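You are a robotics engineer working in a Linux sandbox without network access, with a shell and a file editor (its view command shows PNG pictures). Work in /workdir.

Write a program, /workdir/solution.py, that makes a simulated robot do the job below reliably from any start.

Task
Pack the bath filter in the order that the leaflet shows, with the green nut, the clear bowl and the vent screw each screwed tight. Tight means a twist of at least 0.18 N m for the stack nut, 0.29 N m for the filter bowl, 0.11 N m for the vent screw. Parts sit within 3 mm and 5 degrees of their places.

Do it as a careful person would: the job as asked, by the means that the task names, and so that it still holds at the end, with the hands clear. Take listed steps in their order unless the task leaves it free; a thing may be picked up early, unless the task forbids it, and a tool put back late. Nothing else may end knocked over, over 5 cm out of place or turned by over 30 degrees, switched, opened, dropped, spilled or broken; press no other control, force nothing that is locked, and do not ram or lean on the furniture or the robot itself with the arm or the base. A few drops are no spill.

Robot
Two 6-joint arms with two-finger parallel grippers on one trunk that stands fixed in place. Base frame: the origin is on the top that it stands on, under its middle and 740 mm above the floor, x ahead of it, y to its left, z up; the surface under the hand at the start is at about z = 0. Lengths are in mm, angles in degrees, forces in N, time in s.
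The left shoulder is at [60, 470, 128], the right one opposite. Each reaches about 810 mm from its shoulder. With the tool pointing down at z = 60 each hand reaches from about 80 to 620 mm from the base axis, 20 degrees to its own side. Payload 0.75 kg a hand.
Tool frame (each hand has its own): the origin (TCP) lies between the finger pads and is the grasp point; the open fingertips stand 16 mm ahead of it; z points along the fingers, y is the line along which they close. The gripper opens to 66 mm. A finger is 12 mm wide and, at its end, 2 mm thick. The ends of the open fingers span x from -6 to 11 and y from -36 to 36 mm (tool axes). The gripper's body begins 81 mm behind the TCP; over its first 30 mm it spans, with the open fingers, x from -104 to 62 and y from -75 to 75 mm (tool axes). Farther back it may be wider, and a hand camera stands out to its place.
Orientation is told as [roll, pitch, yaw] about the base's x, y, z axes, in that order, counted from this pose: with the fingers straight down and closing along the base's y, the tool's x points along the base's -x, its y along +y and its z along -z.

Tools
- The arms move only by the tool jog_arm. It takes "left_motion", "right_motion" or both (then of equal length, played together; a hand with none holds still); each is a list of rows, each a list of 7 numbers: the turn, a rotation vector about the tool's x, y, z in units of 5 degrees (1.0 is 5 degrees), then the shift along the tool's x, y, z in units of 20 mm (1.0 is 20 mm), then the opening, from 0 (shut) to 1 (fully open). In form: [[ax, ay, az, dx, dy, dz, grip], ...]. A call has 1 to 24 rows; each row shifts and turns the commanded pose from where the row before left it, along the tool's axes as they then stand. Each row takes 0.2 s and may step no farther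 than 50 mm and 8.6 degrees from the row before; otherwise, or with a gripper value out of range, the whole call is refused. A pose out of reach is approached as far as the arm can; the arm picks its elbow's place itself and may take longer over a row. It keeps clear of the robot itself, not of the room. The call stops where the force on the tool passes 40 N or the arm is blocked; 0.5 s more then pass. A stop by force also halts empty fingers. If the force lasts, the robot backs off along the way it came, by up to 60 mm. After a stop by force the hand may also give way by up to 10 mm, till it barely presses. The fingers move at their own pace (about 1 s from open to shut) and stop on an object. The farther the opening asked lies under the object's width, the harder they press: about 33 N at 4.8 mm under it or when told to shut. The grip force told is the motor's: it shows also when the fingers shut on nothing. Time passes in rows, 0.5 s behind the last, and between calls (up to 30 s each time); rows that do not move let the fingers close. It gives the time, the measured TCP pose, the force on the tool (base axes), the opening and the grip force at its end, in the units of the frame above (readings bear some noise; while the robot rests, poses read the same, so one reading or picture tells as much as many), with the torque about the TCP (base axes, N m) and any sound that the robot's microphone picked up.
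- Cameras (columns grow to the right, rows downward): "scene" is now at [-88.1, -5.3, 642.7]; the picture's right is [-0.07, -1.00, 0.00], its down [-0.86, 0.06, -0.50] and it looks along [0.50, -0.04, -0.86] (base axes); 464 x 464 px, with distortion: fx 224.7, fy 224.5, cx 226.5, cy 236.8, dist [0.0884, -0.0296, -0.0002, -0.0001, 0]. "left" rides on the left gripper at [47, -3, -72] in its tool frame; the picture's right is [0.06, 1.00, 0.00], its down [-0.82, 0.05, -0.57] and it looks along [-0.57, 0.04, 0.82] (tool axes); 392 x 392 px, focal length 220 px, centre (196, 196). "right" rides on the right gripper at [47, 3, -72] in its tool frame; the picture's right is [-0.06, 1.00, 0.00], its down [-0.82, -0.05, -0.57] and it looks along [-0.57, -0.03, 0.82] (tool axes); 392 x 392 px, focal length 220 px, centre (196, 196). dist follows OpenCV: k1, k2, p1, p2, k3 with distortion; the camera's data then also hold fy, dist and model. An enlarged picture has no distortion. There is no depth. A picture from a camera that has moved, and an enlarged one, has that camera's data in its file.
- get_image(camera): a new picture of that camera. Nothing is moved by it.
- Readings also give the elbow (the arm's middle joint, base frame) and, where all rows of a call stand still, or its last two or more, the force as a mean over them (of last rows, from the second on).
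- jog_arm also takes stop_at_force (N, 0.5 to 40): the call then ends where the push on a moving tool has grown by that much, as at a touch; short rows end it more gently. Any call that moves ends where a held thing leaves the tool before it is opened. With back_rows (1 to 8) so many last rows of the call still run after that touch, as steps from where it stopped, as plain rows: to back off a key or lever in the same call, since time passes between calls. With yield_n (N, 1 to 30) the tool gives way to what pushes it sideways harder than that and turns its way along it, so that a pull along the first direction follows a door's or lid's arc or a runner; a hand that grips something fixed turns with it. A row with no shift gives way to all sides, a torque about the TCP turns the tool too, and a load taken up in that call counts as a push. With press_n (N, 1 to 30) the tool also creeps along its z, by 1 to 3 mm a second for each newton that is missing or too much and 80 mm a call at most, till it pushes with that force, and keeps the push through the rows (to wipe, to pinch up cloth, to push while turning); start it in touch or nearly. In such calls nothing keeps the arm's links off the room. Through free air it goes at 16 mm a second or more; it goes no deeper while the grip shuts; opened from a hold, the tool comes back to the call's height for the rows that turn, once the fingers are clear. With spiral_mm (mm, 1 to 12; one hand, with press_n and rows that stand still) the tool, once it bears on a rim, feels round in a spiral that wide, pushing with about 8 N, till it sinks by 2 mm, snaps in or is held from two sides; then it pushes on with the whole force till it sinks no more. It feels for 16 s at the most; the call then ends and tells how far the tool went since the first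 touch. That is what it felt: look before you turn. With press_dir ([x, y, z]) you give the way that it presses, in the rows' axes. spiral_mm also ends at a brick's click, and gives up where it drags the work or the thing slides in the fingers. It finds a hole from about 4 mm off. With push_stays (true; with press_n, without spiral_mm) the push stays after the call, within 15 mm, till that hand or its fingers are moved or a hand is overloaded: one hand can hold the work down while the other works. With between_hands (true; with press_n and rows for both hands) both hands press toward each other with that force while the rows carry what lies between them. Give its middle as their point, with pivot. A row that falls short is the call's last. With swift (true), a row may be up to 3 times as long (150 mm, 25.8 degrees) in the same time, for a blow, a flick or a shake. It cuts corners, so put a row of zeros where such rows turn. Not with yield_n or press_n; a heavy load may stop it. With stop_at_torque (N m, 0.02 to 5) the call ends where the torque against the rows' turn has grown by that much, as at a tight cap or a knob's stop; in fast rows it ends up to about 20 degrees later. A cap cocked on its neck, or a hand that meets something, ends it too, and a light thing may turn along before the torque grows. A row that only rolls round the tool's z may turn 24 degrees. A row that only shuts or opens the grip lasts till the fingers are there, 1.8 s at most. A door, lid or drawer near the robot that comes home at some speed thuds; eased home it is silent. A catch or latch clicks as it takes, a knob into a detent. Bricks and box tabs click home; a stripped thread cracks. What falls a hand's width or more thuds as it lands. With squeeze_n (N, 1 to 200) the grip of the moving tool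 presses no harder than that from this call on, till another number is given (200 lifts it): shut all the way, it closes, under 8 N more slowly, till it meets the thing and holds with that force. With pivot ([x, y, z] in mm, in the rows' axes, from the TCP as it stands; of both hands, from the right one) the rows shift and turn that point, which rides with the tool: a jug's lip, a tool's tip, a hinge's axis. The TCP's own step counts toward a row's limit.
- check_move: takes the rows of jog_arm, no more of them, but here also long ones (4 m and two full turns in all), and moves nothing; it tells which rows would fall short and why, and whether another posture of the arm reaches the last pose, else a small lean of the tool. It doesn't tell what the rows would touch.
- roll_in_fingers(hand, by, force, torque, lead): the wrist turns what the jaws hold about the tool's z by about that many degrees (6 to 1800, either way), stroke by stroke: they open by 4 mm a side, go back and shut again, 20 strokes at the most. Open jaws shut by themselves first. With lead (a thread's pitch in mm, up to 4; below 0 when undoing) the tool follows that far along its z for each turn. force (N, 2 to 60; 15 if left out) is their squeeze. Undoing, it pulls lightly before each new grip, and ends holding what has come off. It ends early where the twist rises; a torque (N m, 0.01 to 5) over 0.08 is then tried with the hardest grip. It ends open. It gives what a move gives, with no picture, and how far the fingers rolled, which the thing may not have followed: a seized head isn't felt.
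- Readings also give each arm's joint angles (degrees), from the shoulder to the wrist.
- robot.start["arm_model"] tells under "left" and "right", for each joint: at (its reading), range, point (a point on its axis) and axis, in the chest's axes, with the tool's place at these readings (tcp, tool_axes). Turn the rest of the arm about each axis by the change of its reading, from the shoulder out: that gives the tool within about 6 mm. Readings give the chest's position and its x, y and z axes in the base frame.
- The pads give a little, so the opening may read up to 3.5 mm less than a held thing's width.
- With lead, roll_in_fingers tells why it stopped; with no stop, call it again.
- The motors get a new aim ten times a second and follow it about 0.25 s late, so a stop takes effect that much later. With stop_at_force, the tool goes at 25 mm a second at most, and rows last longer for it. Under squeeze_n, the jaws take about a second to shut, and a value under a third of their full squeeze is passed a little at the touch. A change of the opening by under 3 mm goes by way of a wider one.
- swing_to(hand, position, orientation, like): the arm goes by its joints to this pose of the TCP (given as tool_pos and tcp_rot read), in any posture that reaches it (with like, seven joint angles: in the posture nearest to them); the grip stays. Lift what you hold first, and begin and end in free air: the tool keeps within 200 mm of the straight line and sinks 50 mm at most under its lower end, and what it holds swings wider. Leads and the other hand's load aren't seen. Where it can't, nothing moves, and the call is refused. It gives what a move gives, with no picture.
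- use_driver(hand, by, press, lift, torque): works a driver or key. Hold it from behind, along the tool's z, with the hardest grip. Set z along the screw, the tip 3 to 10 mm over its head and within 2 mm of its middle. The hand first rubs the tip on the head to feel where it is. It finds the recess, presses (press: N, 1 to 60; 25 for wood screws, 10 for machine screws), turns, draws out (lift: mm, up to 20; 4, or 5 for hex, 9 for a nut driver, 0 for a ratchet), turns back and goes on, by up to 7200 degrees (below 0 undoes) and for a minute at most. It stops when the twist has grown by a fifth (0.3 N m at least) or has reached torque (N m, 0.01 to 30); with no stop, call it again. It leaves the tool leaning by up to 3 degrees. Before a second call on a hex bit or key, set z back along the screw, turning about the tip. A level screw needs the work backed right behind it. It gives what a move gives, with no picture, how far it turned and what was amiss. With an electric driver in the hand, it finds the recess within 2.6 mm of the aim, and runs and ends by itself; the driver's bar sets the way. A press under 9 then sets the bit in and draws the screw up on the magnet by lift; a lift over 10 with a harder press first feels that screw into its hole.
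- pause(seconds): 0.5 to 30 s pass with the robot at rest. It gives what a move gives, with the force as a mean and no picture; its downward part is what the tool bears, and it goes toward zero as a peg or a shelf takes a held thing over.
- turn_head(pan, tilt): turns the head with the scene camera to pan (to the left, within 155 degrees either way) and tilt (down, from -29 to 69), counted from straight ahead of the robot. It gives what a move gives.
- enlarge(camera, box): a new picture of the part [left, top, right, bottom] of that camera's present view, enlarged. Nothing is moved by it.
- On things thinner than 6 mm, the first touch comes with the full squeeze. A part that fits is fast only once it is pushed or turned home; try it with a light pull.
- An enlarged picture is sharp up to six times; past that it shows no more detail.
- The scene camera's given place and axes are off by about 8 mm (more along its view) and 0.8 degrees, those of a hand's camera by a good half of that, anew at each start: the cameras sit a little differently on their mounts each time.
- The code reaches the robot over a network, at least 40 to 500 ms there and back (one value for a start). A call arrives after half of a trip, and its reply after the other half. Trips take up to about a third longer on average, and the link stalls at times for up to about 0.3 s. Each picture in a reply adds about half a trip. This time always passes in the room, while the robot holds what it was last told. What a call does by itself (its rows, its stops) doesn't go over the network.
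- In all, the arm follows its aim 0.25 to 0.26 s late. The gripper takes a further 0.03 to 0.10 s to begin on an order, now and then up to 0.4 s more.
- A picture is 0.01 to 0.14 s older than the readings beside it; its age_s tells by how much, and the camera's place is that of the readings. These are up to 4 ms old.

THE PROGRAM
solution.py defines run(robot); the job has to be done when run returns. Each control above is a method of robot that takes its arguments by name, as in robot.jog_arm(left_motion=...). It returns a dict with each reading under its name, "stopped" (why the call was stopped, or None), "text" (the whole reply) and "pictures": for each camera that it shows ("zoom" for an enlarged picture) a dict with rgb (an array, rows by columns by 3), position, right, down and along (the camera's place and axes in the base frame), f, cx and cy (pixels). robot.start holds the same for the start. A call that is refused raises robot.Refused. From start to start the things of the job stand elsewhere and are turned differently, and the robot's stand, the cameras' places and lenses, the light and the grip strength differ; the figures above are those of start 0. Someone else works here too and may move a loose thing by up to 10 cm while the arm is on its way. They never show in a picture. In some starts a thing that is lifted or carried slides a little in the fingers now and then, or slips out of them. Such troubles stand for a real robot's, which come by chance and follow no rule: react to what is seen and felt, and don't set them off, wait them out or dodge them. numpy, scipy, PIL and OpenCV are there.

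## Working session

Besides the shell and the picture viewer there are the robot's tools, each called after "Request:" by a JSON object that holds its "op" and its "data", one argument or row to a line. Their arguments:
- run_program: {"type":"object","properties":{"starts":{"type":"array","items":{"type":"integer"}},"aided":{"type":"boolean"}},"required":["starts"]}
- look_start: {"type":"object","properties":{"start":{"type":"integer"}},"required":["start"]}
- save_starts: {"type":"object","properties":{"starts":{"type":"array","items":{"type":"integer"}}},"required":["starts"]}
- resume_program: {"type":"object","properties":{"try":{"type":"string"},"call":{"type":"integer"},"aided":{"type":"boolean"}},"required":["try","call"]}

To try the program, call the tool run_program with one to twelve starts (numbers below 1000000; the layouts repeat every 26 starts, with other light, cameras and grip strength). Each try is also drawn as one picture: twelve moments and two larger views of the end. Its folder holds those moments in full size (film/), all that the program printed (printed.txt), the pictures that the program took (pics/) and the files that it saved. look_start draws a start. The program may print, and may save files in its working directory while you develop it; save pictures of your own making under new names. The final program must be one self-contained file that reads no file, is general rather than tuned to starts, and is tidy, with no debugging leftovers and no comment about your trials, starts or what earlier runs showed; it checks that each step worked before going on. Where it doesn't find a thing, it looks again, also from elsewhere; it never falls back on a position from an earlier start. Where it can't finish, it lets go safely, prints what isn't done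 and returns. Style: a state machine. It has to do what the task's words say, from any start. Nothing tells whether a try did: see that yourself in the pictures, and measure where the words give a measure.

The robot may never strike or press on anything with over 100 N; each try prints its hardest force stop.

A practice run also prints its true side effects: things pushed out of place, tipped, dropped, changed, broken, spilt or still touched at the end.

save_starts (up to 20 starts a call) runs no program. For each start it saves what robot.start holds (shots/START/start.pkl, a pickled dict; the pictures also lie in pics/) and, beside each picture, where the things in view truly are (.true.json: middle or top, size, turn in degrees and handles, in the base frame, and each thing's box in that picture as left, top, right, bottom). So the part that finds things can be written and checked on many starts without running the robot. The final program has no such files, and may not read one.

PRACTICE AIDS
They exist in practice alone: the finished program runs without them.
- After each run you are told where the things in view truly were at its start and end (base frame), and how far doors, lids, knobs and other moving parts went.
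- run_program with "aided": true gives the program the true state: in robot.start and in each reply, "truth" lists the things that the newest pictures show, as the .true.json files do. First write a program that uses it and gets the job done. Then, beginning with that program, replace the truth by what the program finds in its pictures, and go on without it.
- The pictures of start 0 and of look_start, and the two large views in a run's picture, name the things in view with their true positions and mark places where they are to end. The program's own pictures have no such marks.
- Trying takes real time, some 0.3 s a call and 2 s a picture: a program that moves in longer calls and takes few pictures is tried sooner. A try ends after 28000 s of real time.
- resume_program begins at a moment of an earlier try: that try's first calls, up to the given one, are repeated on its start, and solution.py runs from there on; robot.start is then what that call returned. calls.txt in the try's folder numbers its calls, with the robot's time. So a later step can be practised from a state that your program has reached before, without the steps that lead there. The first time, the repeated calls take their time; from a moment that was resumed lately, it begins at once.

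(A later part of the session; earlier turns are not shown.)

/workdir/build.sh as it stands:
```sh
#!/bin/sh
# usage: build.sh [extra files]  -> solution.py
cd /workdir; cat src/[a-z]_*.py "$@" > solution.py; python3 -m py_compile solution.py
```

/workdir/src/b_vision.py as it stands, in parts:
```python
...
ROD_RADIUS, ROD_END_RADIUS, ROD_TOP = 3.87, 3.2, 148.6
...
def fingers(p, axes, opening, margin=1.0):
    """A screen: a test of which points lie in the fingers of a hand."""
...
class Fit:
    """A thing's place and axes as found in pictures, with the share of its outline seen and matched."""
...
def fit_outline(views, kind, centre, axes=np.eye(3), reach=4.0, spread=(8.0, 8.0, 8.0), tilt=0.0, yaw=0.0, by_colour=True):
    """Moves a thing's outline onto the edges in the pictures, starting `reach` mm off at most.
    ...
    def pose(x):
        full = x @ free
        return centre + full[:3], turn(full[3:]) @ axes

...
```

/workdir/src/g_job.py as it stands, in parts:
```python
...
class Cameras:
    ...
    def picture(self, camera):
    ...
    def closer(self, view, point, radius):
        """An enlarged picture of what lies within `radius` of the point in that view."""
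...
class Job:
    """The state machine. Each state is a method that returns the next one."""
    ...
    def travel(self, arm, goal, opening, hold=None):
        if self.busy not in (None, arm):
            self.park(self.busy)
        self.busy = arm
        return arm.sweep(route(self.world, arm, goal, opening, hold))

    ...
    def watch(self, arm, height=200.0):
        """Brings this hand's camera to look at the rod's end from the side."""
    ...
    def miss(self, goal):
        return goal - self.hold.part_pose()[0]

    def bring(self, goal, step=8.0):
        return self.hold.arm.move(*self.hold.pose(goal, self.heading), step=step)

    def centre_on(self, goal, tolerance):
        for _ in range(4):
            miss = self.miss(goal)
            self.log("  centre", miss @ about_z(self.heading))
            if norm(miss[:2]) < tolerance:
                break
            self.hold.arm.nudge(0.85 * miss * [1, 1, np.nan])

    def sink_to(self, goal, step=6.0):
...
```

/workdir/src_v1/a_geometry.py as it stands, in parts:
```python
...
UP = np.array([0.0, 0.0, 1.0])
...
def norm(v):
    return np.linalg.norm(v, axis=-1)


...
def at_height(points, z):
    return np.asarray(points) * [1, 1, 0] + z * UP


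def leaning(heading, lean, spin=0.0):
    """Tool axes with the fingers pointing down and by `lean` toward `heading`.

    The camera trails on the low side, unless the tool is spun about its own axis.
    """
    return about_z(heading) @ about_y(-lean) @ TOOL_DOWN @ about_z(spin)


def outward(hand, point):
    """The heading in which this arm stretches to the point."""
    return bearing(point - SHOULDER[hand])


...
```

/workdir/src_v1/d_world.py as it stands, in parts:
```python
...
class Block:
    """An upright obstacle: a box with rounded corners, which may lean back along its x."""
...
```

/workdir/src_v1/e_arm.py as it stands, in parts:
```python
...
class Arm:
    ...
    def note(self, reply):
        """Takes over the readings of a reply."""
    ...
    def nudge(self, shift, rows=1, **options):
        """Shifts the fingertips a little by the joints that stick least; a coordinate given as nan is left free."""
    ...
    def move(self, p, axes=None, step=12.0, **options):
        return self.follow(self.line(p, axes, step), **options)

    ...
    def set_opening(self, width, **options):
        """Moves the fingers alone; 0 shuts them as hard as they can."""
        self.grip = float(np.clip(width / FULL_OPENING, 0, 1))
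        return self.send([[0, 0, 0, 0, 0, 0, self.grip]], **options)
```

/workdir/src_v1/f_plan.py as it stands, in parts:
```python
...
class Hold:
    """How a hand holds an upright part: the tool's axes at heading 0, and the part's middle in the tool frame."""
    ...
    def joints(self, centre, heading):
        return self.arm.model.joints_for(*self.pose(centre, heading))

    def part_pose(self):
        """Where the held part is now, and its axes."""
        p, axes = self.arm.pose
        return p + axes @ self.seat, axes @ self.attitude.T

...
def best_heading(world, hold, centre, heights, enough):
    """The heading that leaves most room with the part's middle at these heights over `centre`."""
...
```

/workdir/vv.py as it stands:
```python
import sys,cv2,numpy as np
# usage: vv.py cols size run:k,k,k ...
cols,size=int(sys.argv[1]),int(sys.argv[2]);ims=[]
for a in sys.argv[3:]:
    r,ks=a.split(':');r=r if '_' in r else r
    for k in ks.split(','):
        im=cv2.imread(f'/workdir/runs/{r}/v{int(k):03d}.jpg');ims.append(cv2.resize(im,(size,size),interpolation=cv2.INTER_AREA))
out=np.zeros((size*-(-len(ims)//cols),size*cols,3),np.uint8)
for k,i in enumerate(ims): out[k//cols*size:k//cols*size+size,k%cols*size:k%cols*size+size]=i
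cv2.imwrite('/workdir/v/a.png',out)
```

```bash
cd /workdir && ls runs/027_start3 | head -50; tail -5 runs/027_start3/calls.txt; tail -30 runs/027_start3/log.txt; ls runs/021_start3 | head -20; cat shots/3/pics/*scene*.true.json 2>/dev/null | head -c 3000; ls shots shots/3
```

```text
calls.txt
film
film.png
log.txt
pics
printed.txt
replies.txt
s0350_exp.pkl
solution.py
v001.jpg
v001.pkl
v002.jpg
v002.pkl
v003.jpg
v003.pkl
v004.jpg
v004.pkl
v005.jpg
v005.pkl
v006.jpg
v006.pkl
v007.jpg
v007.pkl
v008.jpg
v008.pkl
v009.jpg
v009.pkl
v010.jpg
v010.pkl
v011.jpg
v011.pkl
v012.jpg
v012.pkl
v013.jpg
v013.pkl
v014.jpg
v014.pkl
538 839.6 s get_image
539 839.9 s enlarge
540 841.1 s jog_arm
541 841.2 s get_image
542 841.5 s enlarge
 413    0.0 own 9 -48 [v5]
 414  802.1 more [ -3.76   3.8  159.62] q6 -43.98 M -0.69 w 25.90 31.50 (2.50, 3.20, -0.60)
 415  803.9 more [ -3.56   4.8  160.11] q6 -39.51 M -0.67 w 26.30 30.70 (-1.80, -4.90, -5.90)
 416  805.9 more [ -3.06   6.3  160.21] q6 -34.19 M -0.55 w 26.60 30.90 (4.10, 4.50, -3.10)
 418    0.0 own 12 -34 [v6]
 419  808.3 more [ -1.57   8.01 160.62] q6 -27.47 M -0.14 w 25.90 31.70 (9.90, 17.90, 3.90)
 423  813.6 more [  1.92   5.32 160.81] q6 0.24 M -0.52 w 25.60 31.00 (3.20, 2.80, 0.90)
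 424  815.3 more [  3.12   6.12 161.21] q6 4.85 M -0.47 w 25.60 30.90 (9.60, 15.30, 7.90)
 426    0.0 own 15 5 [v7]
 427  817.6 more [  4.52   6.23 161.51] q6 10.84 M -0.07 w 25.20 30.30 (2.50, 4.00, -0.50)
 428  818.9 more [  6.22   6.64 161.51] q6 13.95 M -0.11 w 23.80 31.20 (7.70, 12.20, 3.70)
 429  820.1 more [  8.01   7.44 161.71] q6 17.24 M -0.04 w 22.30 30.90 (7.60, 11.30, 2.60)
 431    0.0 own 18 17 [v8]
 432  822.0 more [  8.81   7.15 162.01] q6 19.80 M -0.18 w 22.00 30.70 (0.30, 1.10, -0.10)
 433  823.4 more [ 10.01   7.55 162.01] q6 22.59 M -0.24 w 21.20 30.80 (-1.30, -4.90, -5.90)
 434  824.9 more [ 16.68   7.97 163.72] q6 27.76 M 0.03 w 0.00 22.70 (6.80, 10.70, 2.40)
 436    0.0 own 21 28 [v9]
 437 STOP jog_arm stopped in row 1 (right hand): the held thing left the tool; the commanded pose is now the measured one
 437  826.2 more [ 17.78   6.47 163.72] q6 27.69 M 0.04 w 0.00 22.10 (1.80, 2.10, 0.90)
 439  828.4 more [ 17.88   7.18 163.51] q6 30.64 M -0.04 w 0.00 22.20 (3.60, 5.20, -0.10)
 445    0.0 w 66 [v10]
 445    0.0 65.50 [392.95 242.9  396.67 226.77 154.96 176.4  159.72 158.55] [201.09  95.86]
 448    0.0 w 54 [v11]
 448    0.0 53.60 [377.43 239.79 381.32 223.48 182.72 184.68 187.46 166.97] [201.09  95.86]
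 451    0.0 w 44 [v12]
 451    0.0 43.60 [359.2  235.08 363.15 218.66 200.91 190.33 205.55 172.76] [201.09  95.86]
 454    0.0 w 34 [v13]
 454    0.0 33.50 [345.32 231.98 349.39 215.41 223.79 197.38 228.39 179.93] [201.09  95.86]
 457    0.0 w 24 [v14]
 457    0.0 23.80 [327.39 227.72 331.52 211.03 241.09 203.19 245.6  185.88] [201.09  95.86]
calls.txt
film
film.png
log.txt
pics
printed.txt
replies.txt
s0000_survey.pkl
s0050_approach.pkl
s0050_choose.pkl
s0052_grasp.pkl
s0057_carry.pkl
s0058_align.pkl
s0060_thread.pkl
s0068_release.pkl
s0072_approach.pkl
s0072_choose.pkl
s0074_grasp.pkl
s0079_carry.pkl
s0080_align.pkl
{"time_s": 0.0, "things": [{"name": "seal ring", "centre": [425.0, 150.0, 14.0], "size": [58.0, 58.0, 4.0], "yaw": -90.0, "tilt": 0, "foot_top_z": [12.0, 16.0], "box": [164, 197, 181, 211]}, {"name": "grid disc", "centre": [309.0, 132.0, 4.0], "size": [42.0, 42.0, 8.0], "yaw": -33.0, "tilt": 0, "foot_top_z": [0.0, 8.0], "box": [171, 227, 183, 239]}, {"name": "felt pad", "centre": [366.0, -343.0, 4.0], "size": [42.0, 42.0, 8.0], "yaw": -133.0, "tilt": 0, "foot_top_z": [0.0, 8.0], "box": [307, 205, 320, 216]}, {"name": "grid disc", "centre": [175.0, 55.0, 4.0], "size": [42.0, 42.0, 8.0], "yaw": -161.0, "tilt": 0, "foot_top_z": [0.0, 8.0], "box": [194, 263, 208, 276]}, {"name": "carbon pad", "centre": [350.0, -226.0, 4.0], "size": [42.0, 42.0, 8.0], "yaw": 9.0, "tilt": 0, "foot_top_z": [0.0, 8.0], "box": [275, 211, 288, 223]}, {"name": "grid disc", "centre": [273.0, 225.0, 4.0], "size": [42.0, 42.0, 8.0], "yaw": -17.0, "tilt": 0, "foot_top_z": [0.0, 8.0], "box": [140, 238, 155, 251]}, {"name": "felt pad", "centre": [231.0, -121.0, 4.0], "size": [42.0, 42.0, 8.0], "yaw": -81.0, "tilt": 0, "foot_top_z": [0.0, 8.0], "box": [249, 243, 263, 256]}, {"name": "grid disc",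 "centre": [352.0, -107.0, 4.0], "size": [42.0, 42.0, 8.0], "yaw": 28.0, "tilt": 0, "foot_top_z": [0.0, 8.0], "box": [241, 212, 253, 224]}, {"name": "carbon pad", "centre": [387.0, 48.0, 4.0], "size": [42.0, 42.0, 8.0], "yaw": -54.0, "tilt": 0, "foot_top_z": [0.0, 8.0], "box": [196, 207, 208, 218]}, {"name": "grid disc", "centre": [399.0, 255.0, 4.0], "size": [42.0, 42.0, 8.0], "yaw": 171.0, "tilt": 0, "foot_top_z": [0.0, 8.0], "box": [135, 207, 149, 219]}, {"name": "felt pad", "centre": [65.0, -207.0, 4.0], "size": [42.0, 42.0, 8.0], "yaw": 105.0, "tilt": 0, "foot_top_z": [0.0, 8.0], "box": [287, 292, 304, 308]}, {"name": "press disc", "centre": [155.0, -99.0, 4.0], "size": [42.0, 42.0, 8.0], "yaw": 123.0, "tilt": 0, "foot_top_z": [0.0, 8.0], "box": [245, 265, 260, 279]}, {"name": "stack nut", "centre": [424.0, -39.0, 7.0], "size": [28.0, 28.0, 14.0], "yaw": -90.0, "tilt": 0, "foot_top_z": [0.0, 14.0], "box": [223, 198, 230, 206]}, {"name": "filter bowl", "centre": [246.0, -200.0, 65.0], "size": [56.0, 56.0, 130.0], "yaw": -96.0, "tilt": 0, "foot_top_z": [0.0, 130.0], "box": [271, 215, 298, 252]}, {"name": "vent screw", "centre": [94.0, 94.0, 11.0], "size": [24.0, 24.0, 21.0], "yaw": -25.0, "tilt": 0, "foot_top_z": [0.0, 21.0], "box": [182, 291, 192, 302]}, {"name": "trial strip", "centre": [283.0, 345.0, 14.0], "size": [90.0, 5.0, 2.0], "yaw": -89.0, "tilt": 0, "foot_top_z": [13.0, 15.0], "box": [91, 241, 122, 245]}]}shots:
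0
1
10
11
12
13
14
15
16
17
18
19
2
20
21
22
23
24
25
3
4
5
6
7
8
9

shots/3:
pics
start.pkl
```

View /workdir/start0/pics/000_scene.png

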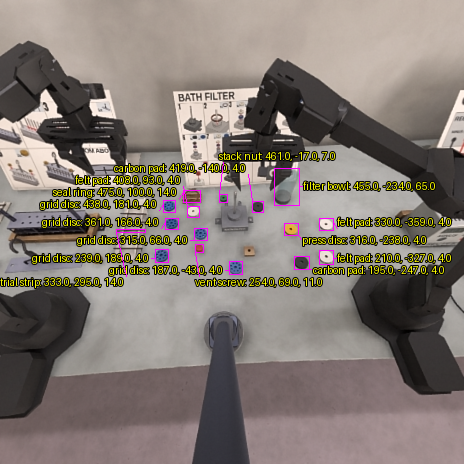

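View /workdir/runs/027_start3/film.png

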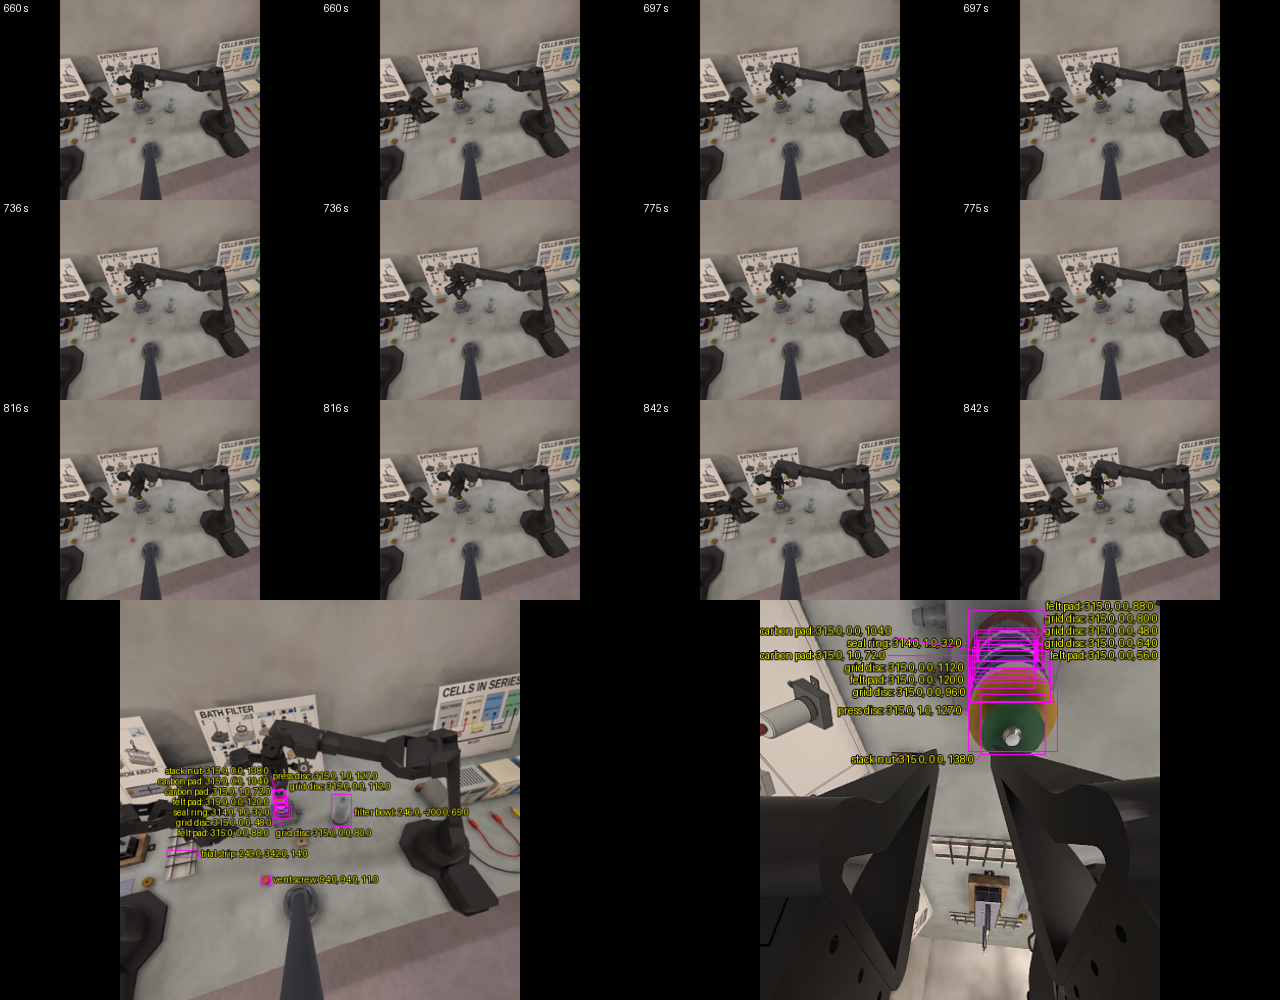

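```bash
cd /workdir && ls v pics | head -80; ls runs | head -30; cat runs/021_start3/log.txt | sed -n 1,60p
```

```text
pics:

v:
a.png
b.png
cal0.pkl
cal1.pkl
cal10.pkl
cal11.pkl
cal12.pkl
cal2.pkl
cal3.pkl
cal4.pkl
cal5.pkl
cal7.pkl
cal8.pkl
cal9.pkl
m0.png
m1.png
m2.png
o1
o2
o3
s0.png
s1.png
002_start1
004_start6
005_start6
006_start24
006_start6
006_start9
007_start6
008_start6
008_start9
009_start9
010_start9
011_start9
012_start1
013_start0
013_start1
013_start10
013_start11
013_start12
013_start2
013_start3
013_start4
013_start5
013_start7
013_start8
013_start9
014_start0
014_start2
015_start0
016_start0
017_start0
   0    0.0 == survey 0
  50   97.9 misfit 0.40 head [313.98   0.76   0.  ] 0.72 ((seal, [424. 151.]), (grid, [174.  55.]), (grid, [ 352. -107.]), (grid, [308. 133.]), (grid, [272. 226.]), (grid, [398. 257.]), (felt, [ 230. -120.]), (felt, [  64. -207.]), (felt, [ 367. -342.]), (carb, [387.  49.]), (carb, [ 350. -225.]), (pres, [154. -98.]), (stac, [424. -38.]), (vent, [92. 94.]), (filt, [ 246. -199.]))
  50   97.9 == choose 0
  50   97.9 choose seal ring left [424.35 151.36  13.8 ] 7.33 -81.17 False
  50   97.9 == approach 0
  52    0.0 look ([-1.14  0.91  0.4 ], 1.00, 0.80) () [v1]
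  52    0.0 == grasp 0
  54    0.0 rod ([-0.08  0.59  0.51], 1.00, 0.87) [v2]
  55  119.8   sink [-0.26 -0.94  0.91]
  55  119.8   centre [-0.26 -0.94  0.91]
  56  121.4 shut 56.20 [-0.39 -0.44  1.8 ]
  57  122.9 == carry 0
  58  126.9 == align 0
  60    0.0 held 56.20 ([-0.62 -0.45  2.6 ], 1.31, 1.00, 0.87)
  60    0.0 rod ([ 0.18 -0.1   0.35], 0.58, 0.51) [v3]
  60    0.0 == thread 0
  62  132.5   sink [0.51 1.04 0.09]
  62  132.5   centre [ 0.51  1.04 -3.91]
  63  133.4   centre [-0.33  0.67 -2.83]
  64  134.2   centre [-0.32  0.09 -2.93]
  66    0.0 rod ([-0.11 -0.01  0.13], 0.13, 0.72) ([-0.8   0.04 -0.24], 0.67) [v4]
  67  136.6 entered [ 0.18  0.32 -1.63]
  68  137.7   sink [ 2.24  0.06 -6.9 ]
  68  137.7 == release 0
  71    0.0 placed ([-1.35  2.14  1.57], 1.00, 0.34) [v5]
  72  143.0 == choose 1
  72  143.0 choose grid disc left [173.51  55.3    4.  ] 8.00 -74.69 False
  72  143.0 == approach 1
  74    0.0 look ([ 0.05  0.49 -2.02], 1.00, 0.94) () [v6]
  74    0.0 == grasp 1
  76    0.0 rod ([ 0.34 -0.53 -1.49], 1.00, 0.70) [v7]
  77  148.8   sink [-0.57  0.67 -0.02]
  77  148.8   centre [-0.57  0.67 -0.02]
  78  150.6 shut 40.70 [0.04 0.17 0.47]
  79  152.1 == carry 1
  80  155.2 == align 1
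  82    0.0 held 40.70 ([ 1.11 -0.52 -0.53], 0.39, 1.00, 0.87)
  82    0.0 rod ([-0.76 -0.56 -0.11], 0.50, 0.48) [v8]
  82    0.0 == thread 1
  84  158.2   sink [0.73 0.09 1.54]
  84  158.2   centre [ 0.73  0.09 -2.46]
  85  159.1   centre [-0.27  0.06 -2.57]
  87    0.0 rod ([ 0.11 -0.01 -0.14], 0.13, 0.83) ([ 0.49  0.2  -0.29], 0.53) [v9]
  88  161.3 entered [ 0.85 -0.23 -0.27]
  89  165.0   sink [ 0.96 -0.89 -0.52]
  89  165.0 == release 1
  92    0.0 placed ([-0.76  1.13 -0.46], 1.00, 0.94) [v10]
  93  169.6 == choose 2
  93  169.6 choose felt pad left [ 229.93 -120.41    4.  ] 8.00 -73.94 False
  93  169.6 == approach 2
  95    0.0 look ([-0.41  1.59 -0.  ], 1.00, 1.00) () [v11]
  95    0.0 == grasp 2
  97    0.0 rod ([-0.08  0.3   0.01], 1.00, 0.65) [v12]
  98  177.1   sink [ 0.84 -0.46  0.52]
  98  177.1   centre [ 0.84 -0.46  0.52]
  99  178.2 shut 40.30 [ 0.22 -0.73  1.09]
 100  179.8 == carry 2
 101  184.2 == align 2
 103    0.0 held 40.30 ([ 1.04 -0.46  0.7 ], 0.62, 1.00, 0.97)
 103    0.0 rod ([-0.99 -0.39  0.31], 0.54, 0.58) [v13]
```

```bash
cd /workdir && cat > x3.py <<'EOF'
RESUME='/workdir/runs/021_start3/s0350_choose.pkl'; STATE='exp'
def exp(self):
    arm = self.arms['right']; W = self.world
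    for a in self.arms.values(): a.note(self.robot.start); a.command = None
    arm.grip = 1
    self.step = 13
    W.parts = [p for p in W.parts if p.kind != 'stack nut']
    W.filter = [Block(W.head.centre, ROD_TOP + 1, 14), Block(W.head.centre, 132, 21)]
    arm.set_opening(66)
    p, axes = arm.pose
    arm.move(p + [0, -40, 25], leaning(outward('right', p), 15))
    v = self.cameras.picture('scene')
    part = [p for p in W.parts if p.kind == 'filter bowl'][0]
    axes = leaning(0, 24)
    pinch = axes @ [2.0, 0, 0]
    hold = Hold(arm, part, axes, (at_height(pinch, 65 - 92.0)) @ axes, 66)
    room, self.heading = best_heading(W, hold, part.centre, (0, 20, 60), 8)
    self.log('grasp', room, self.heading, outward('right', part.centre))
    self.hold = hold; self.busy = arm
    self.travel(arm, hold.joints(part.centre + 70 * UP, self.heading), 66)
    view = self.cameras.picture('right')
    fit = fit_outline([view], part.kind, part.centre, spread=(6, 6, 3))
    self.log('look', fit and (fit.centre - part.centre, fit.visible, fit.support), view=view, fit=fit)
    view.screens = [fingers(*view.tool, view.opening)]
    fit = fit_outline([view], part.kind, part.centre, reach=2.5, spread=(3, 3, 1.5), by_colour=False)
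    self.log('rod', fit and (fit.centre - part.centre, fit.visible, fit.support), view=view, fit=fit)
    part.centre = at_height(fit.centre, 65)
    self.sink_to(part.centre)
    self.centre_on(part.centre, 2.0)
    view = self.cameras.picture('right'); self.log('rod', view=view, fit=fit)
    arm.set_opening(0)
    self.log('shut', arm.opening, self.miss(part.centre))
    self.bring(part.centre + 45 * UP, 12)
    W.parts.remove(part)
    hover = W.head.centre + (ROD_TOP + 16 + 65) * UP
    self.heading = outward('right', hover)
    self.log('hover q', hold.joints(hover, self.heading))
    self.travel(arm, hold.joints(hover, self.heading), arm.opening, hold)
    self.log('miss', self.miss(hover), arm.opening)
    centre, axes = hold.part_pose()
    f = Fit('filter bowl', centre, axes, 1, 1)
    for hand in ('right', 'left'):
        view = self.cameras.picture(hand)
        self.log('rod', view=view, fit=[f, W.head])
        self.log('rod', view=self.cameras.closer(view, centre - 60 * UP, 60), fit=[f, W.head])
    return self.stop
def stop(self): pass
Job.exp = exp; Job.stop = stop
EOF
./build.sh devrun.py xw.py x3.py
```

```text
(no output)
```

Request:
{"op": "resume_program", "data": {
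  "try": "027_start3",
  "call": 542
}}

```text
start 3: the program ran to its end; ended at 862 s after 15 calls; force stops 0; side effects: filter bowl is still touched; picture: runs/028_start3/film.png
truly, at the start (base frame, mm): seal ring middle [425.0, 150.0, 14.0], turned -90.0 degrees; grid disc middle [309.0, 132.0, 4.0], turned -33.0 degrees; felt pad middle [366.0, -343.0, 4.0], turned -133.0 degrees; grid disc middle [175.0, 55.0, 4.0], turned -161.0 degrees; carbon pad middle [350.0, -226.0, 4.0], turned 9.0 degrees; grid disc middle [273.0, 225.0, 4.0], turned -17.0 degrees; felt pad middle [231.0, -121.0, 4.0], turned -81.0 degrees; grid disc middle [352.0, -107.0, 4.0], turned 28.0 degrees; carbon pad middle [387.0, 48.0, 4.0], turned -54.0 degrees; grid disc middle [399.0, 255.0, 4.0], turned 171.0 degrees; felt pad middle [65.0, -207.0, 4.0], turned 105.0 degrees; press disc middle [155.0, -99.0, 4.0], turned 123.0 degrees; stack nut middle [424.0, -39.0, 7.0], turned -90.0 degrees; filter bowl middle [246.0, -200.0, 65.0], turned -96.0 degrees; vent screw middle [94.0, 94.0, 11.0], turned -25.0 degrees; trial strip middle [283.0, 345.0, 14.0], turned -89.0 degrees
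truly, at the end (base frame, mm): seal ring middle [314.0, 1.0, 32.0], turned -72.0 degrees; grid disc middle [315.0, 0.0, 64.0], turned -22.0 degrees; felt pad middle [315.0, 0.0, 120.0], turned -109.0 degrees; grid disc middle [315.0, 0.0, 48.0], turned -130.0 degrees; carbon pad middle [315.0, 1.0, 72.0], turned 8.0 degrees; grid disc middle [315.0, 0.0, 112.0], turned -37.0 degrees; felt pad middle [315.0, 0.0, 56.0], turned -51.0 degrees; grid disc middle [315.0, 0.0, 96.0], turned 45.0 degrees; carbon pad middle [315.0, 0.0, 104.0], turned 28.0 degrees; grid disc middle [315.0, 0.0, 80.0], turned 157.0 degrees; felt pad middle [315.0, 0.0, 88.0], turned 74.0 degrees; press disc middle [315.0, 1.0, 127.0], turned 118.0 degrees; stack nut middle [315.0, 0.0, 138.0], turned -42.0 degrees; filter bowl middle [316.0, 0.0, 227.0], turned -90.0 degrees; vent screw middle [94.0, 94.0, 11.0], turned -25.0 degrees; trial strip middle [249.0, 342.0, 14.0], turned -93.0 degrees
ended at step 13
```

```bash
cd /workdir && cat runs/028_start3/log.txt && python3 vv.py 3 440 028_start3:1,3,4,5,6,7
```

```text
 350  841.5 == exp 12
 354    0.0 grasp 8.00 55.57 55.57
 356    0.0 look ([ 2.49  3.71 -3.84], 0.36, 0.88) [v1]
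 356    0.0 rod ([ 0.16 -0.2   0.36], 0.68, 0.63) [v2]
 357  852.5   sink [-0.53  0.58  0.04]
 357  852.5   centre [-0.53  0.58  0.04]
 358    0.0 rod [v3]
 359  854.4 shut 55.10 [-0.49 -0.59  0.34]
 360  855.8 hover q [61.57 20.42 60.69  0.09 74.92  0.97]
 361  860.8 miss [ 0.8  -0.7   2.75] 55.10
 362    0.0 rod [v4]
 363    0.0 rod [v5]
 364    0.0 rod [v6]
 365    0.0 rod [v7]
 365    0.0 == stop 13
```

View /workdir/v/a.png

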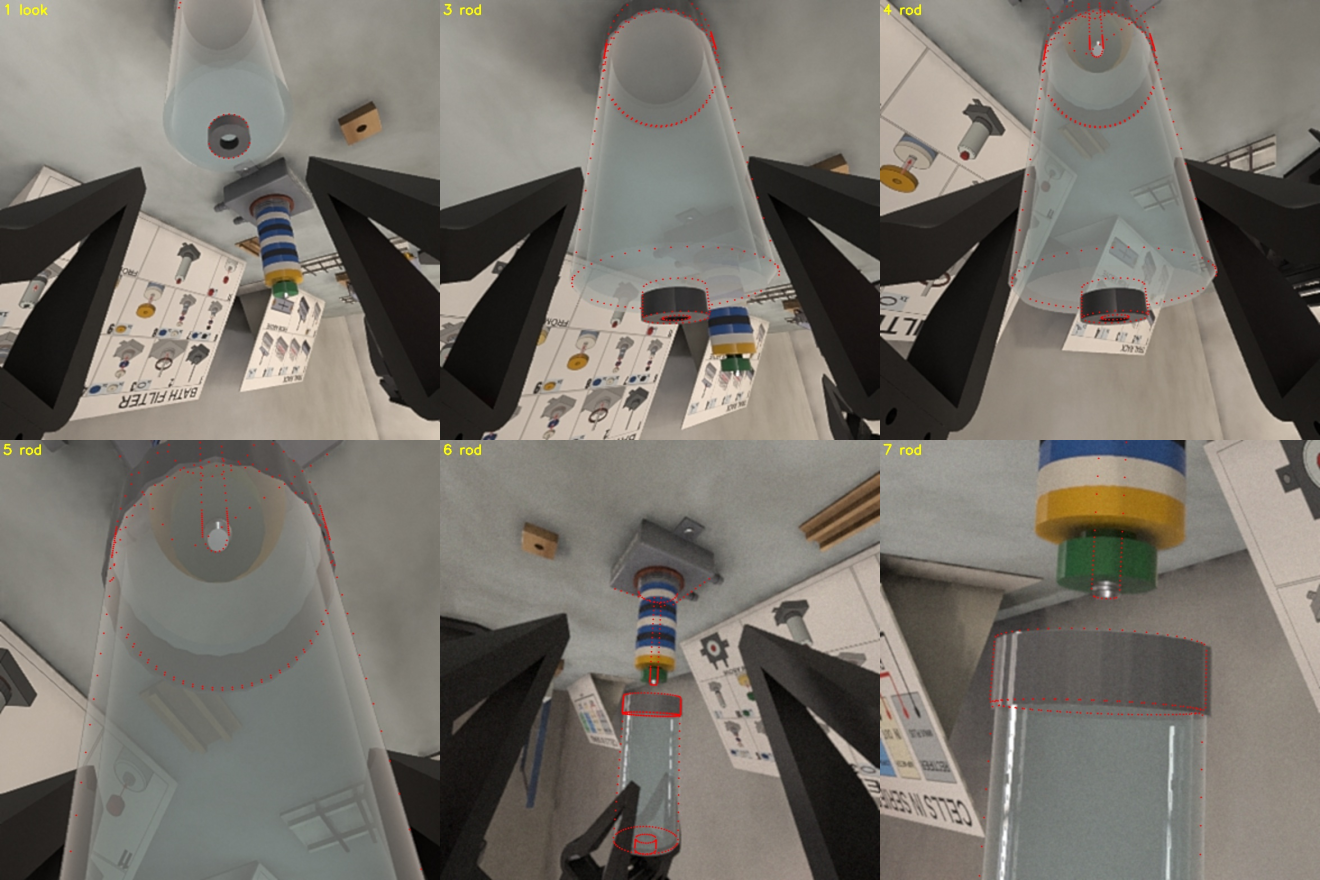

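```bash
cd /workdir && cat > x3.py <<'EOF'
RESUME='/workdir/runs/028_start3/s0365_stop.pkl'; STATE='exp'
def exp(self):
    arm = self.arms['right']; W = self.world; hold = self.hold
    ax = W.head.centre
    def at(z): return ax + (z + 65) * UP
    def see(tag, z):
        centre, axes = hold.part_pose()
        view = self.cameras.picture('left')
        zoom = self.cameras.closer(view, at_height(ax, z), 50)
        zoom.screens = [fingers(*arm.pose, arm.opening)]
        fit = fit_outline([zoom], 'filter bowl', centre, axes, 2.5, (2, 2, 3), tilt=2.0, by_colour=False)
        self.log('rod', tag, 'foot', centre - 65 * axes[:, 2] - ax, 'fit', fit and (fit.centre - 65 * fit.axes[:, 2] - ax, fit.tilt, fit.support), arm.opening, view=zoom, fit=fit)
    self.bring(at(150)); self.sink_to(at(137)); self.centre_on(at(137), 0.5)
    see('above', 140)
    r = arm.nudge(self.miss(at(124)), rows=5, learn=0); see('entered', 130)
    r = self.sink_to(at(90), 7); see('mid', 90)
    r = self.sink_to(at(50), 7); see('low', 50)
    self.centre_on(at(50), 0.5)
    r = arm.nudge(self.miss(at(42)), rows=4, learn=0); see('42', 45)
    r = arm.nudge(self.miss(at(36)), rows=4, learn=0); see('36', 45)
    r = arm.nudge(self.miss(at(33)), rows=4, learn=0); see('33', 45)
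    arm.set_opening(66); see('open', 45)
    return self.stop
def stop(self): pass
Job.exp = exp; Job.stop = stop
EOF
./build.sh devrun.py xw.py x3.py; tail -1 runs/028_start3/calls.txt
```

```text
557 861.8 s enlarge
```

Request:
{"op": "resume_program", "data": {
  "try": "028_start3",
  "call": 557
}}

```text
start 3: the program ran to its end; ended at 884 s after 30 calls; force stops 0; side effects: none; picture: runs/029_start3/film.png
truly, at the start (base frame, mm): seal ring middle [425.0, 150.0, 14.0], turned -90.0 degrees; grid disc middle [309.0, 132.0, 4.0], turned -33.0 degrees; felt pad middle [366.0, -343.0, 4.0], turned -133.0 degrees; grid disc middle [175.0, 55.0, 4.0], turned -161.0 degrees; carbon pad middle [350.0, -226.0, 4.0], turned 9.0 degrees; grid disc middle [273.0, 225.0, 4.0], turned -17.0 degrees; felt pad middle [231.0, -121.0, 4.0], turned -81.0 degrees; grid disc middle [352.0, -107.0, 4.0], turned 28.0 degrees; carbon pad middle [387.0, 48.0, 4.0], turned -54.0 degrees; grid disc middle [399.0, 255.0, 4.0], turned 171.0 degrees; felt pad middle [65.0, -207.0, 4.0], turned 105.0 degrees; press disc middle [155.0, -99.0, 4.0], turned 123.0 degrees; stack nut middle [424.0, -39.0, 7.0], turned -90.0 degrees; filter bowl middle [246.0, -200.0, 65.0], turned -96.0 degrees; vent screw middle [94.0, 94.0, 11.0], turned -25.0 degrees; trial strip middle [283.0, 345.0, 14.0], turned -89.0 degrees
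truly, at the end (base frame, mm): seal ring middle [314.0, 1.0, 32.0], turned -72.0 degrees; grid disc middle [315.0, 0.0, 64.0], turned -22.0 degrees; felt pad middle [315.0, 0.0, 120.0], turned -109.0 degrees; grid disc middle [315.0, 0.0, 48.0], turned -130.0 degrees; carbon pad middle [315.0, 1.0, 72.0], turned 8.0 degrees; grid disc middle [315.0, 0.0, 112.0], turned -37.0 degrees; felt pad middle [315.0, 0.0, 56.0], turned -51.0 degrees; grid disc middle [315.0, 0.0, 96.0], turned 45.0 degrees; carbon pad middle [315.0, 0.0, 104.0], turned 28.0 degrees; grid disc middle [315.0, 0.0, 80.0], turned 157.0 degrees; felt pad middle [315.0, 0.0, 88.0], turned 74.0 degrees; press disc middle [315.0, 1.0, 127.0], turned 118.0 degrees; stack nut middle [315.0, 0.0, 138.0], turned -42.0 degrees; filter bowl middle [315.0, 0.0, 108.0], turned -90.0 degrees; vent screw middle [94.0, 94.0, 11.0], turned -25.0 degrees; trial strip middle [249.0, 342.0, 14.0], turned -93.0 degrees
ended at step 13
```

```bash
cd /workdir && cat runs/029_start3/log.txt && python3 vv.py 4 330 029_start3:1,2,3,4,5,6,7,8; tail -1 runs/029_start3/calls.txt
```

```text
 365  861.8 == exp 13
 367  864.0   sink [ 0.26 -0.66  1.14]
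 367  864.0   centre [ 0.26 -0.66  1.14]
 368  864.9   centre [ 0.02 -0.4   0.95]
 370    0.0 rod above foot [ -0.42  -0.01 136.05] fit ([ -1.73   3.89 138.16], 0.40, 0.63) 55.10 [v1]
 373    0.0 rod entered foot [ -1.05  -1.89 121.27] fit ([ -2.71   2.55 123.25], 0.70, 0.59) 55.10 [v2]
 374  869.3   sink [1.12 1.04 2.17]
 376    0.0 rod mid foot [ 0.23 -1.61 87.83] fit ([-1.62  2.99 90.06], 0.68, 0.54) 55.10 [v3]
 377  871.7   sink [0.6  0.95 0.58]
 379    0.0 rod low foot [ 0.49 -1.16 49.42] fit ([-1.45  3.13 52.89], 0.49, 0.54) 55.10 [v4]
 379    0.0   centre [0.6  0.95 0.58]
 380  873.2   centre [0.2  0.5  0.99]
 381  874.1   centre [0.21 0.5  0.89]
 382  874.9   centre [0.34 0.46 0.89]
 386    0.0 rod 42 foot [ 0.19  0.43 43.19] fit ([-2.09  4.62 45.95], 1.07, 0.51) 55.10 [v5]
 389    0.0 rod 36 foot [ 1.03  1.93 43.15] fit ([-2.    4.46 45.81], 1.04, 0.52) 55.10 [v6]
 392    0.0 rod 33 foot [ 2.49  3.91 43.26] fit ([ 2.26 -0.15 42.27], 2.20, 0.59) 55.10 [v7]
 395    0.0 rod open foot [ 3.35  4.76 43.58] fit ([ 4.07  1.52 42.57], 4.38, 0.39) 65.90 [v8]
 395    0.0 == stop 13
587 884.3 s enlarge
```

View /workdir/v/a.png

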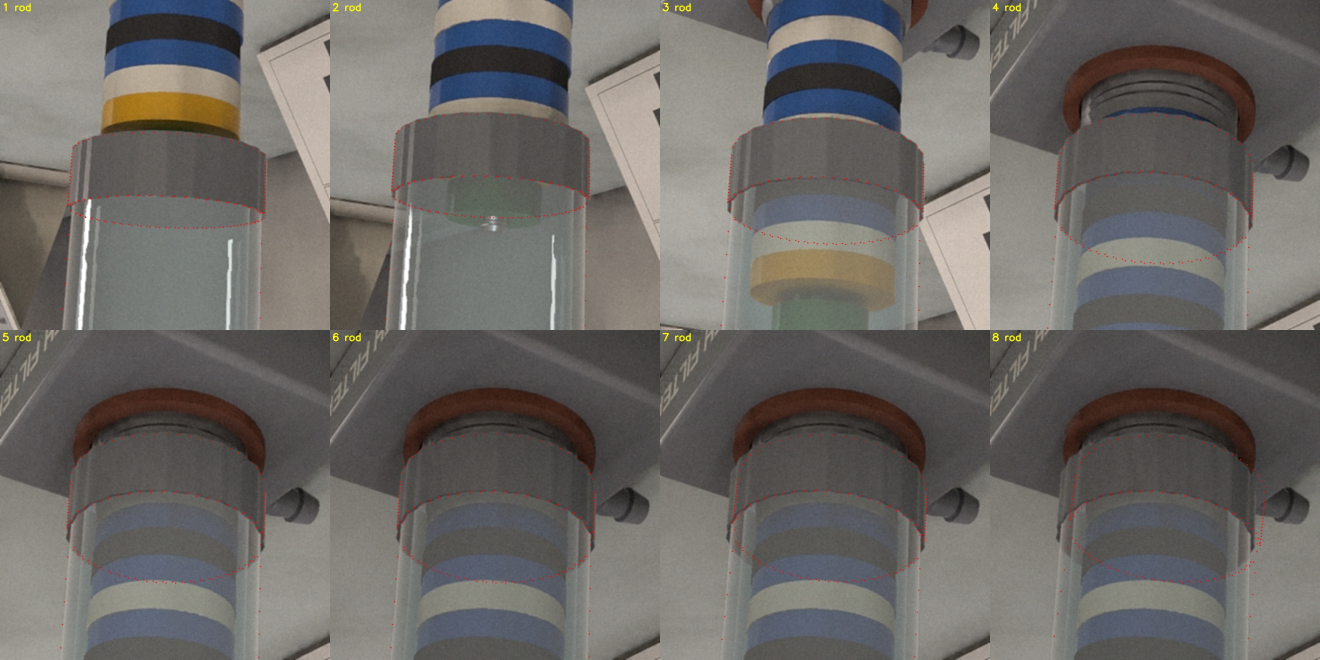

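```bash
cd /workdir && cat > x3.py <<'EOF'
RESUME='/workdir/runs/029_start3/s0395_stop.pkl'; STATE='exp'
def exp(self):
    arm = self.arms['right']; W = self.world; hold = self.hold
    ax = W.head.centre
    h = outward('right', ax)
    z = 140.0
    arm.move(ax + z * UP, leaning(h, 0))
    self.log('up', arm.pose[0] - ax, arm.q)
    for k in range(10):
        arm.set_opening(66)
        goal = ax + z * UP
        self.spin(arm, -150, pace=8)
        for _ in range(3):
            if norm(goal - arm.pose[0]) > 1.0: arm.nudge(goal - arm.pose[0] + 0)
        self.tw('back', arm, arm.set_opening(0))
        r = self.spin(arm, 150, drop=1.5, stop_at_torque=0.15); self.tw('fore', arm, r)
        self.log('   axis', arm.pose[1][:, 2] * 57.3)
        self.shot('stroke %d' % k, 40, 40)
        z -= 1.5
        if r['stopped']: break
    for k in range(8):
        if arm.q[5] > 155:
            arm.set_opening(66); self.spin(arm, 0); arm.set_opening(0)
        r = self.spin(arm, arm.q[5] + 4 + abs(arm.moment[2]) * 4, pace=1.5); self.tw('more', arm, r)
        if 'crack' in r['text']: self.log(r['text'][-200:]); break
        if abs(arm.moment[2]) > 0.6: break
    self.shot('end', 40, 40)
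    arm.set_opening(66)
    return self.stop
def stop(self): pass
Job.exp = exp; Job.stop = stop
EOF
./build.sh devrun.py xw.py x3.py
```

```text
(no output)
```

Request:
{"op": "resume_program", "data": {
  "try": "029_start3",
  "call": 587
}}

```text
start 3: the program ran to its end; ended at 984 s after 45 calls; force stops 0; side effects: none; picture: runs/030_start3/film.png
truly, at the start (base frame, mm): seal ring middle [425.0, 150.0, 14.0], turned -90.0 degrees; grid disc middle [309.0, 132.0, 4.0], turned -33.0 degrees; felt pad middle [366.0, -343.0, 4.0], turned -133.0 degrees; grid disc middle [175.0, 55.0, 4.0], turned -161.0 degrees; carbon pad middle [350.0, -226.0, 4.0], turned 9.0 degrees; grid disc middle [273.0, 225.0, 4.0], turned -17.0 degrees; felt pad middle [231.0, -121.0, 4.0], turned -81.0 degrees; grid disc middle [352.0, -107.0, 4.0], turned 28.0 degrees; carbon pad middle [387.0, 48.0, 4.0], turned -54.0 degrees; grid disc middle [399.0, 255.0, 4.0], turned 171.0 degrees; felt pad middle [65.0, -207.0, 4.0], turned 105.0 degrees; press disc middle [155.0, -99.0, 4.0], turned 123.0 degrees; stack nut middle [424.0, -39.0, 7.0], turned -90.0 degrees; filter bowl middle [246.0, -200.0, 65.0], turned -96.0 degrees; vent screw middle [94.0, 94.0, 11.0], turned -25.0 degrees; trial strip middle [283.0, 345.0, 14.0], turned -89.0 degrees
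truly, at the end (base frame, mm): seal ring middle [314.0, 1.0, 32.0], turned -73.0 degrees; grid disc middle [315.0, 0.0, 64.0], turned -22.0 degrees; felt pad middle [315.0, 0.0, 120.0], turned -109.0 degrees; grid disc middle [315.0, 0.0, 48.0], turned -130.0 degrees; carbon pad middle [315.0, 1.0, 72.0], turned 8.0 degrees; grid disc middle [315.0, 0.0, 112.0], turned -37.0 degrees; felt pad middle [315.0, 0.0, 56.0], turned -51.0 degrees; grid disc middle [315.0, 0.0, 96.0], turned 45.0 degrees; carbon pad middle [315.0, 0.0, 104.0], turned 28.0 degrees; grid disc middle [315.0, 0.0, 80.0], turned 157.0 degrees; felt pad middle [315.0, 0.0, 88.0], turned 74.0 degrees; press disc middle [315.0, 1.0, 127.0], turned 118.0 degrees; stack nut middle [315.0, 0.0, 138.0], turned -42.0 degrees; filter bowl middle [315.0, 0.0, 99.0], turned -114.0 degrees; vent screw middle [94.0, 94.0, 11.0], turned -25.0 degrees; trial strip middle [249.0, 342.0, 14.0], turned -93.0 degrees
ended at step 13
```

```bash
cd /workdir && cat runs/030_start3/log.txt; tail -1 runs/030_start3/calls.txt
```

```text
 395  884.3 == exp 13
 396  886.1 up [ -0.11   0.58 138.46] [61.57 39.32 48.6   0.2  92.08  0.77]
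 401  895.0 back [ -0.42   0.36 139.97] q6 -149.87 M -0.03 w 55.10 30.80 (-4.90, -6.60, -0.70)
 403  904.8 fore [ -0.61   0.98 137.87] q6 149.31 M -0.09 w 55.10 30.80 (14.00, 26.20, 3.10)
 403  904.8    axis [  0.15  -0.01 -57.3 ]
 405    0.0 stroke 0 [v1]
 412  919.7 back [ -0.51  -0.03 139.36] q6 -149.60 M -0.04 w 55.10 30.70 (-0.70, -3.30, 0.20)
 414  930.7 fore [ -0.5   -0.11 136.66] q6 149.68 M -0.05 w 55.10 31.40 (4.00, 7.40, 1.70)
 414  930.7    axis [  0.46  -0.3  -57.3 ]
 416    0.0 stroke 1 [v2]
 420  943.3 back [  0.7    0.7  136.47] q6 -149.85 M 0.08 w 55.10 31.10 (-1.50, -4.20, 0.10)
 422  955.6 fore [ -0.69   1.21 133.87] q6 149.78 M -0.09 w 55.10 30.90 (-2.00, -3.50, 1.40)
 422  955.6    axis [  0.65   0.01 -57.3 ]
 424    0.0 stroke 2 [v3]
 431  971.2 back [  0.21   0.51 134.87] q6 -149.63 M -0.05 w 55.10 30.60 (3.60, 5.30, 0.50)
 433 STOP jog_arm stopped in row 4 (right hand): the torque grew by the amount asked; the commanded pose is now the measured one
 433  979.3 fore [ -1.68  -0.18 133.36] q6 57.77 M 0.64 w 55.10 31.00 (3.90, 10.50, 6.80)
 433  979.3    axis [  0.59  -0.48 -57.29]
 435    0.0 stroke 3 [v4]
 437  982.4 more [ -1.38  -0.08 133.36] q6 59.49 M -0.82 w 55.10 30.90 (10.70, 18.50, 5.00)
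 439    0.0 end [v5]
 440  984.4 == stop 13
632 984.4 s jog_arm
```

```bash
cd /workdir && cat > x3.py <<'EOF'
RESUME='/workdir/runs/030_start3/s0440_stop.pkl'; STATE='exp'
def exp(self):
    R, arm = self.arms['right'], self.arms['left']; W = self.world
    ax = W.head.centre
    self.step = 14
    self.spin(R, 0)
    R.move(R.pose[0] + [-30, -60, 70], leaning(outward('right', ax), 20))
    W.filter = [Block(ax, 164, 9), Block(ax, 156, 28.5)]
    self.watch(R, 215)
    part = [p for p in W.parts if p.kind == 'vent screw'][0]
    hold = Hold(arm, part, leaning(0, 5), np.array([0, 0, 10.0]), 40)
    room, self.heading = best_heading(W, hold, part.centre, (0, 20, 45), 8)
    self.log('grasp', room, self.heading)
    self.hold = hold; self.busy = arm; self.aside = False
    for st in (self.approach, self.grasp):
        self.log(st().__name__)
    hover = ax + (164 + 14 + 14) * UP
    self.heading = outward('left', hover)
    self.log('hover q', hold.joints(hover, self.heading))
    self.travel(arm, hold.joints(hover, self.heading), arm.opening, hold)
    self.log('miss', self.miss(hover), arm.opening)
    centre, axes = hold.part_pose()
    f = Fit('vent screw', centre, axes, 1, 1); b = Fit('filter bowl', ax + 98.8 * UP, np.eye(3), 1, 1)
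    for hand in ('left', 'right'):
        view = self.cameras.picture(hand)
        self.log('rod', view=view, fit=[f, b])
        self.log('rod', view=self.cameras.closer(view, centre - 20 * UP, 40), fit=[f, b])
    return self.stop
def stop(self): pass
Job.exp = exp; Job.stop = stop
EOF
./build.sh devrun.py xw.py x3.py
```

```text
(no output)
```

Request:
{"op": "resume_program", "data": {
  "try": "030_start3",
  "call": 632
}}

```text
start 3: the program ran to its end; ended at 1007 s after 16 calls; force stops 0; side effects: filter vent is still touched; picture: runs/031_start3/film.png
truly, at the start (base frame, mm): seal ring middle [425.0, 150.0, 14.0], turned -90.0 degrees; grid disc middle [309.0, 132.0, 4.0], turned -33.0 degrees; felt pad middle [366.0, -343.0, 4.0], turned -133.0 degrees; grid disc middle [175.0, 55.0, 4.0], turned -161.0 degrees; carbon pad middle [350.0, -226.0, 4.0], turned 9.0 degrees; grid disc middle [273.0, 225.0, 4.0], turned -17.0 degrees; felt pad middle [231.0, -121.0, 4.0], turned -81.0 degrees; grid disc middle [352.0, -107.0, 4.0], turned 28.0 degrees; carbon pad middle [387.0, 48.0, 4.0], turned -54.0 degrees; grid disc middle [399.0, 255.0, 4.0], turned 171.0 degrees; felt pad middle [65.0, -207.0, 4.0], turned 105.0 degrees; press disc middle [155.0, -99.0, 4.0], turned 123.0 degrees; stack nut middle [424.0, -39.0, 7.0], turned -90.0 degrees; filter bowl middle [246.0, -200.0, 65.0], turned -96.0 degrees; vent screw middle [94.0, 94.0, 11.0], turned -25.0 degrees; trial strip middle [283.0, 345.0, 14.0], turned -89.0 degrees
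truly, at the end (base frame, mm): seal ring middle [314.0, 1.0, 32.0], turned -73.0 degrees; grid disc middle [315.0, 0.0, 64.0], turned -22.0 degrees; felt pad middle [315.0, 0.0, 120.0], turned -109.0 degrees; grid disc middle [315.0, 0.0, 48.0], turned -130.0 degrees; carbon pad middle [315.0, 1.0, 72.0], turned 8.0 degrees; grid disc middle [315.0, 0.0, 112.0], turned -37.0 degrees; felt pad middle [315.0, 0.0, 56.0], turned -51.0 degrees; grid disc middle [315.0, 0.0, 96.0], turned 45.0 degrees; carbon pad middle [315.0, 0.0, 104.0], turned 28.0 degrees; grid disc middle [315.0, 0.0, 80.0], turned 157.0 degrees; felt pad middle [315.0, 0.0, 88.0], turned 74.0 degrees; press disc middle [315.0, 1.0, 127.0], turned 118.0 degrees; stack nut middle [315.0, 0.0, 138.0], turned -42.0 degrees; filter bowl middle [315.0, 0.0, 99.0], turned -114.0 degrees; vent screw middle [318.0, -3.0, 189.0], turned -2.0 degrees; filter leaflet middle [582.0, 0.0, 133.0], turned -89.0 degrees
ended at step 14
```

```bash
cd /workdir && cat runs/031_start3/log.txt && python3 vv.py 3 400 031_start3:1,2,3,4,5,6; tail -1 runs/031_start3/calls.txt
```

```text
 440  984.4 == exp 13
 443  992.0 grasp 8.00 -85.13
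 446    0.0 look ([ 0.3 -0.5 -6.8], 1.00, 1.00) () [v1]
 446    0.0 grasp
 448    0.0 rod ([ 0.25 -2.69 -5.41], 1.00, 0.84) [v2]
 449  999.0   sink [ 0.64 -0.34 -0.49]
 449  999.0   centre [ 0.64 -0.34 -0.49]
 450 1000.3 shut 22.30 [-0.16 -0.75  0.62]
 451 1001.8 carry
 451 1001.8 hover q [-61.17  35.04  43.13  -1.98  95.82   2.1 ]
 452 1006.0 miss [-1.42  0.2  -0.21] 22.30
 453    0.0 rod [v3]
 454    0.0 rod [v4]
 455    0.0 rod [v5]
 456    0.0 rod [v6]
 456    0.0 == stop 14
648 1007.0 s enlarge
```

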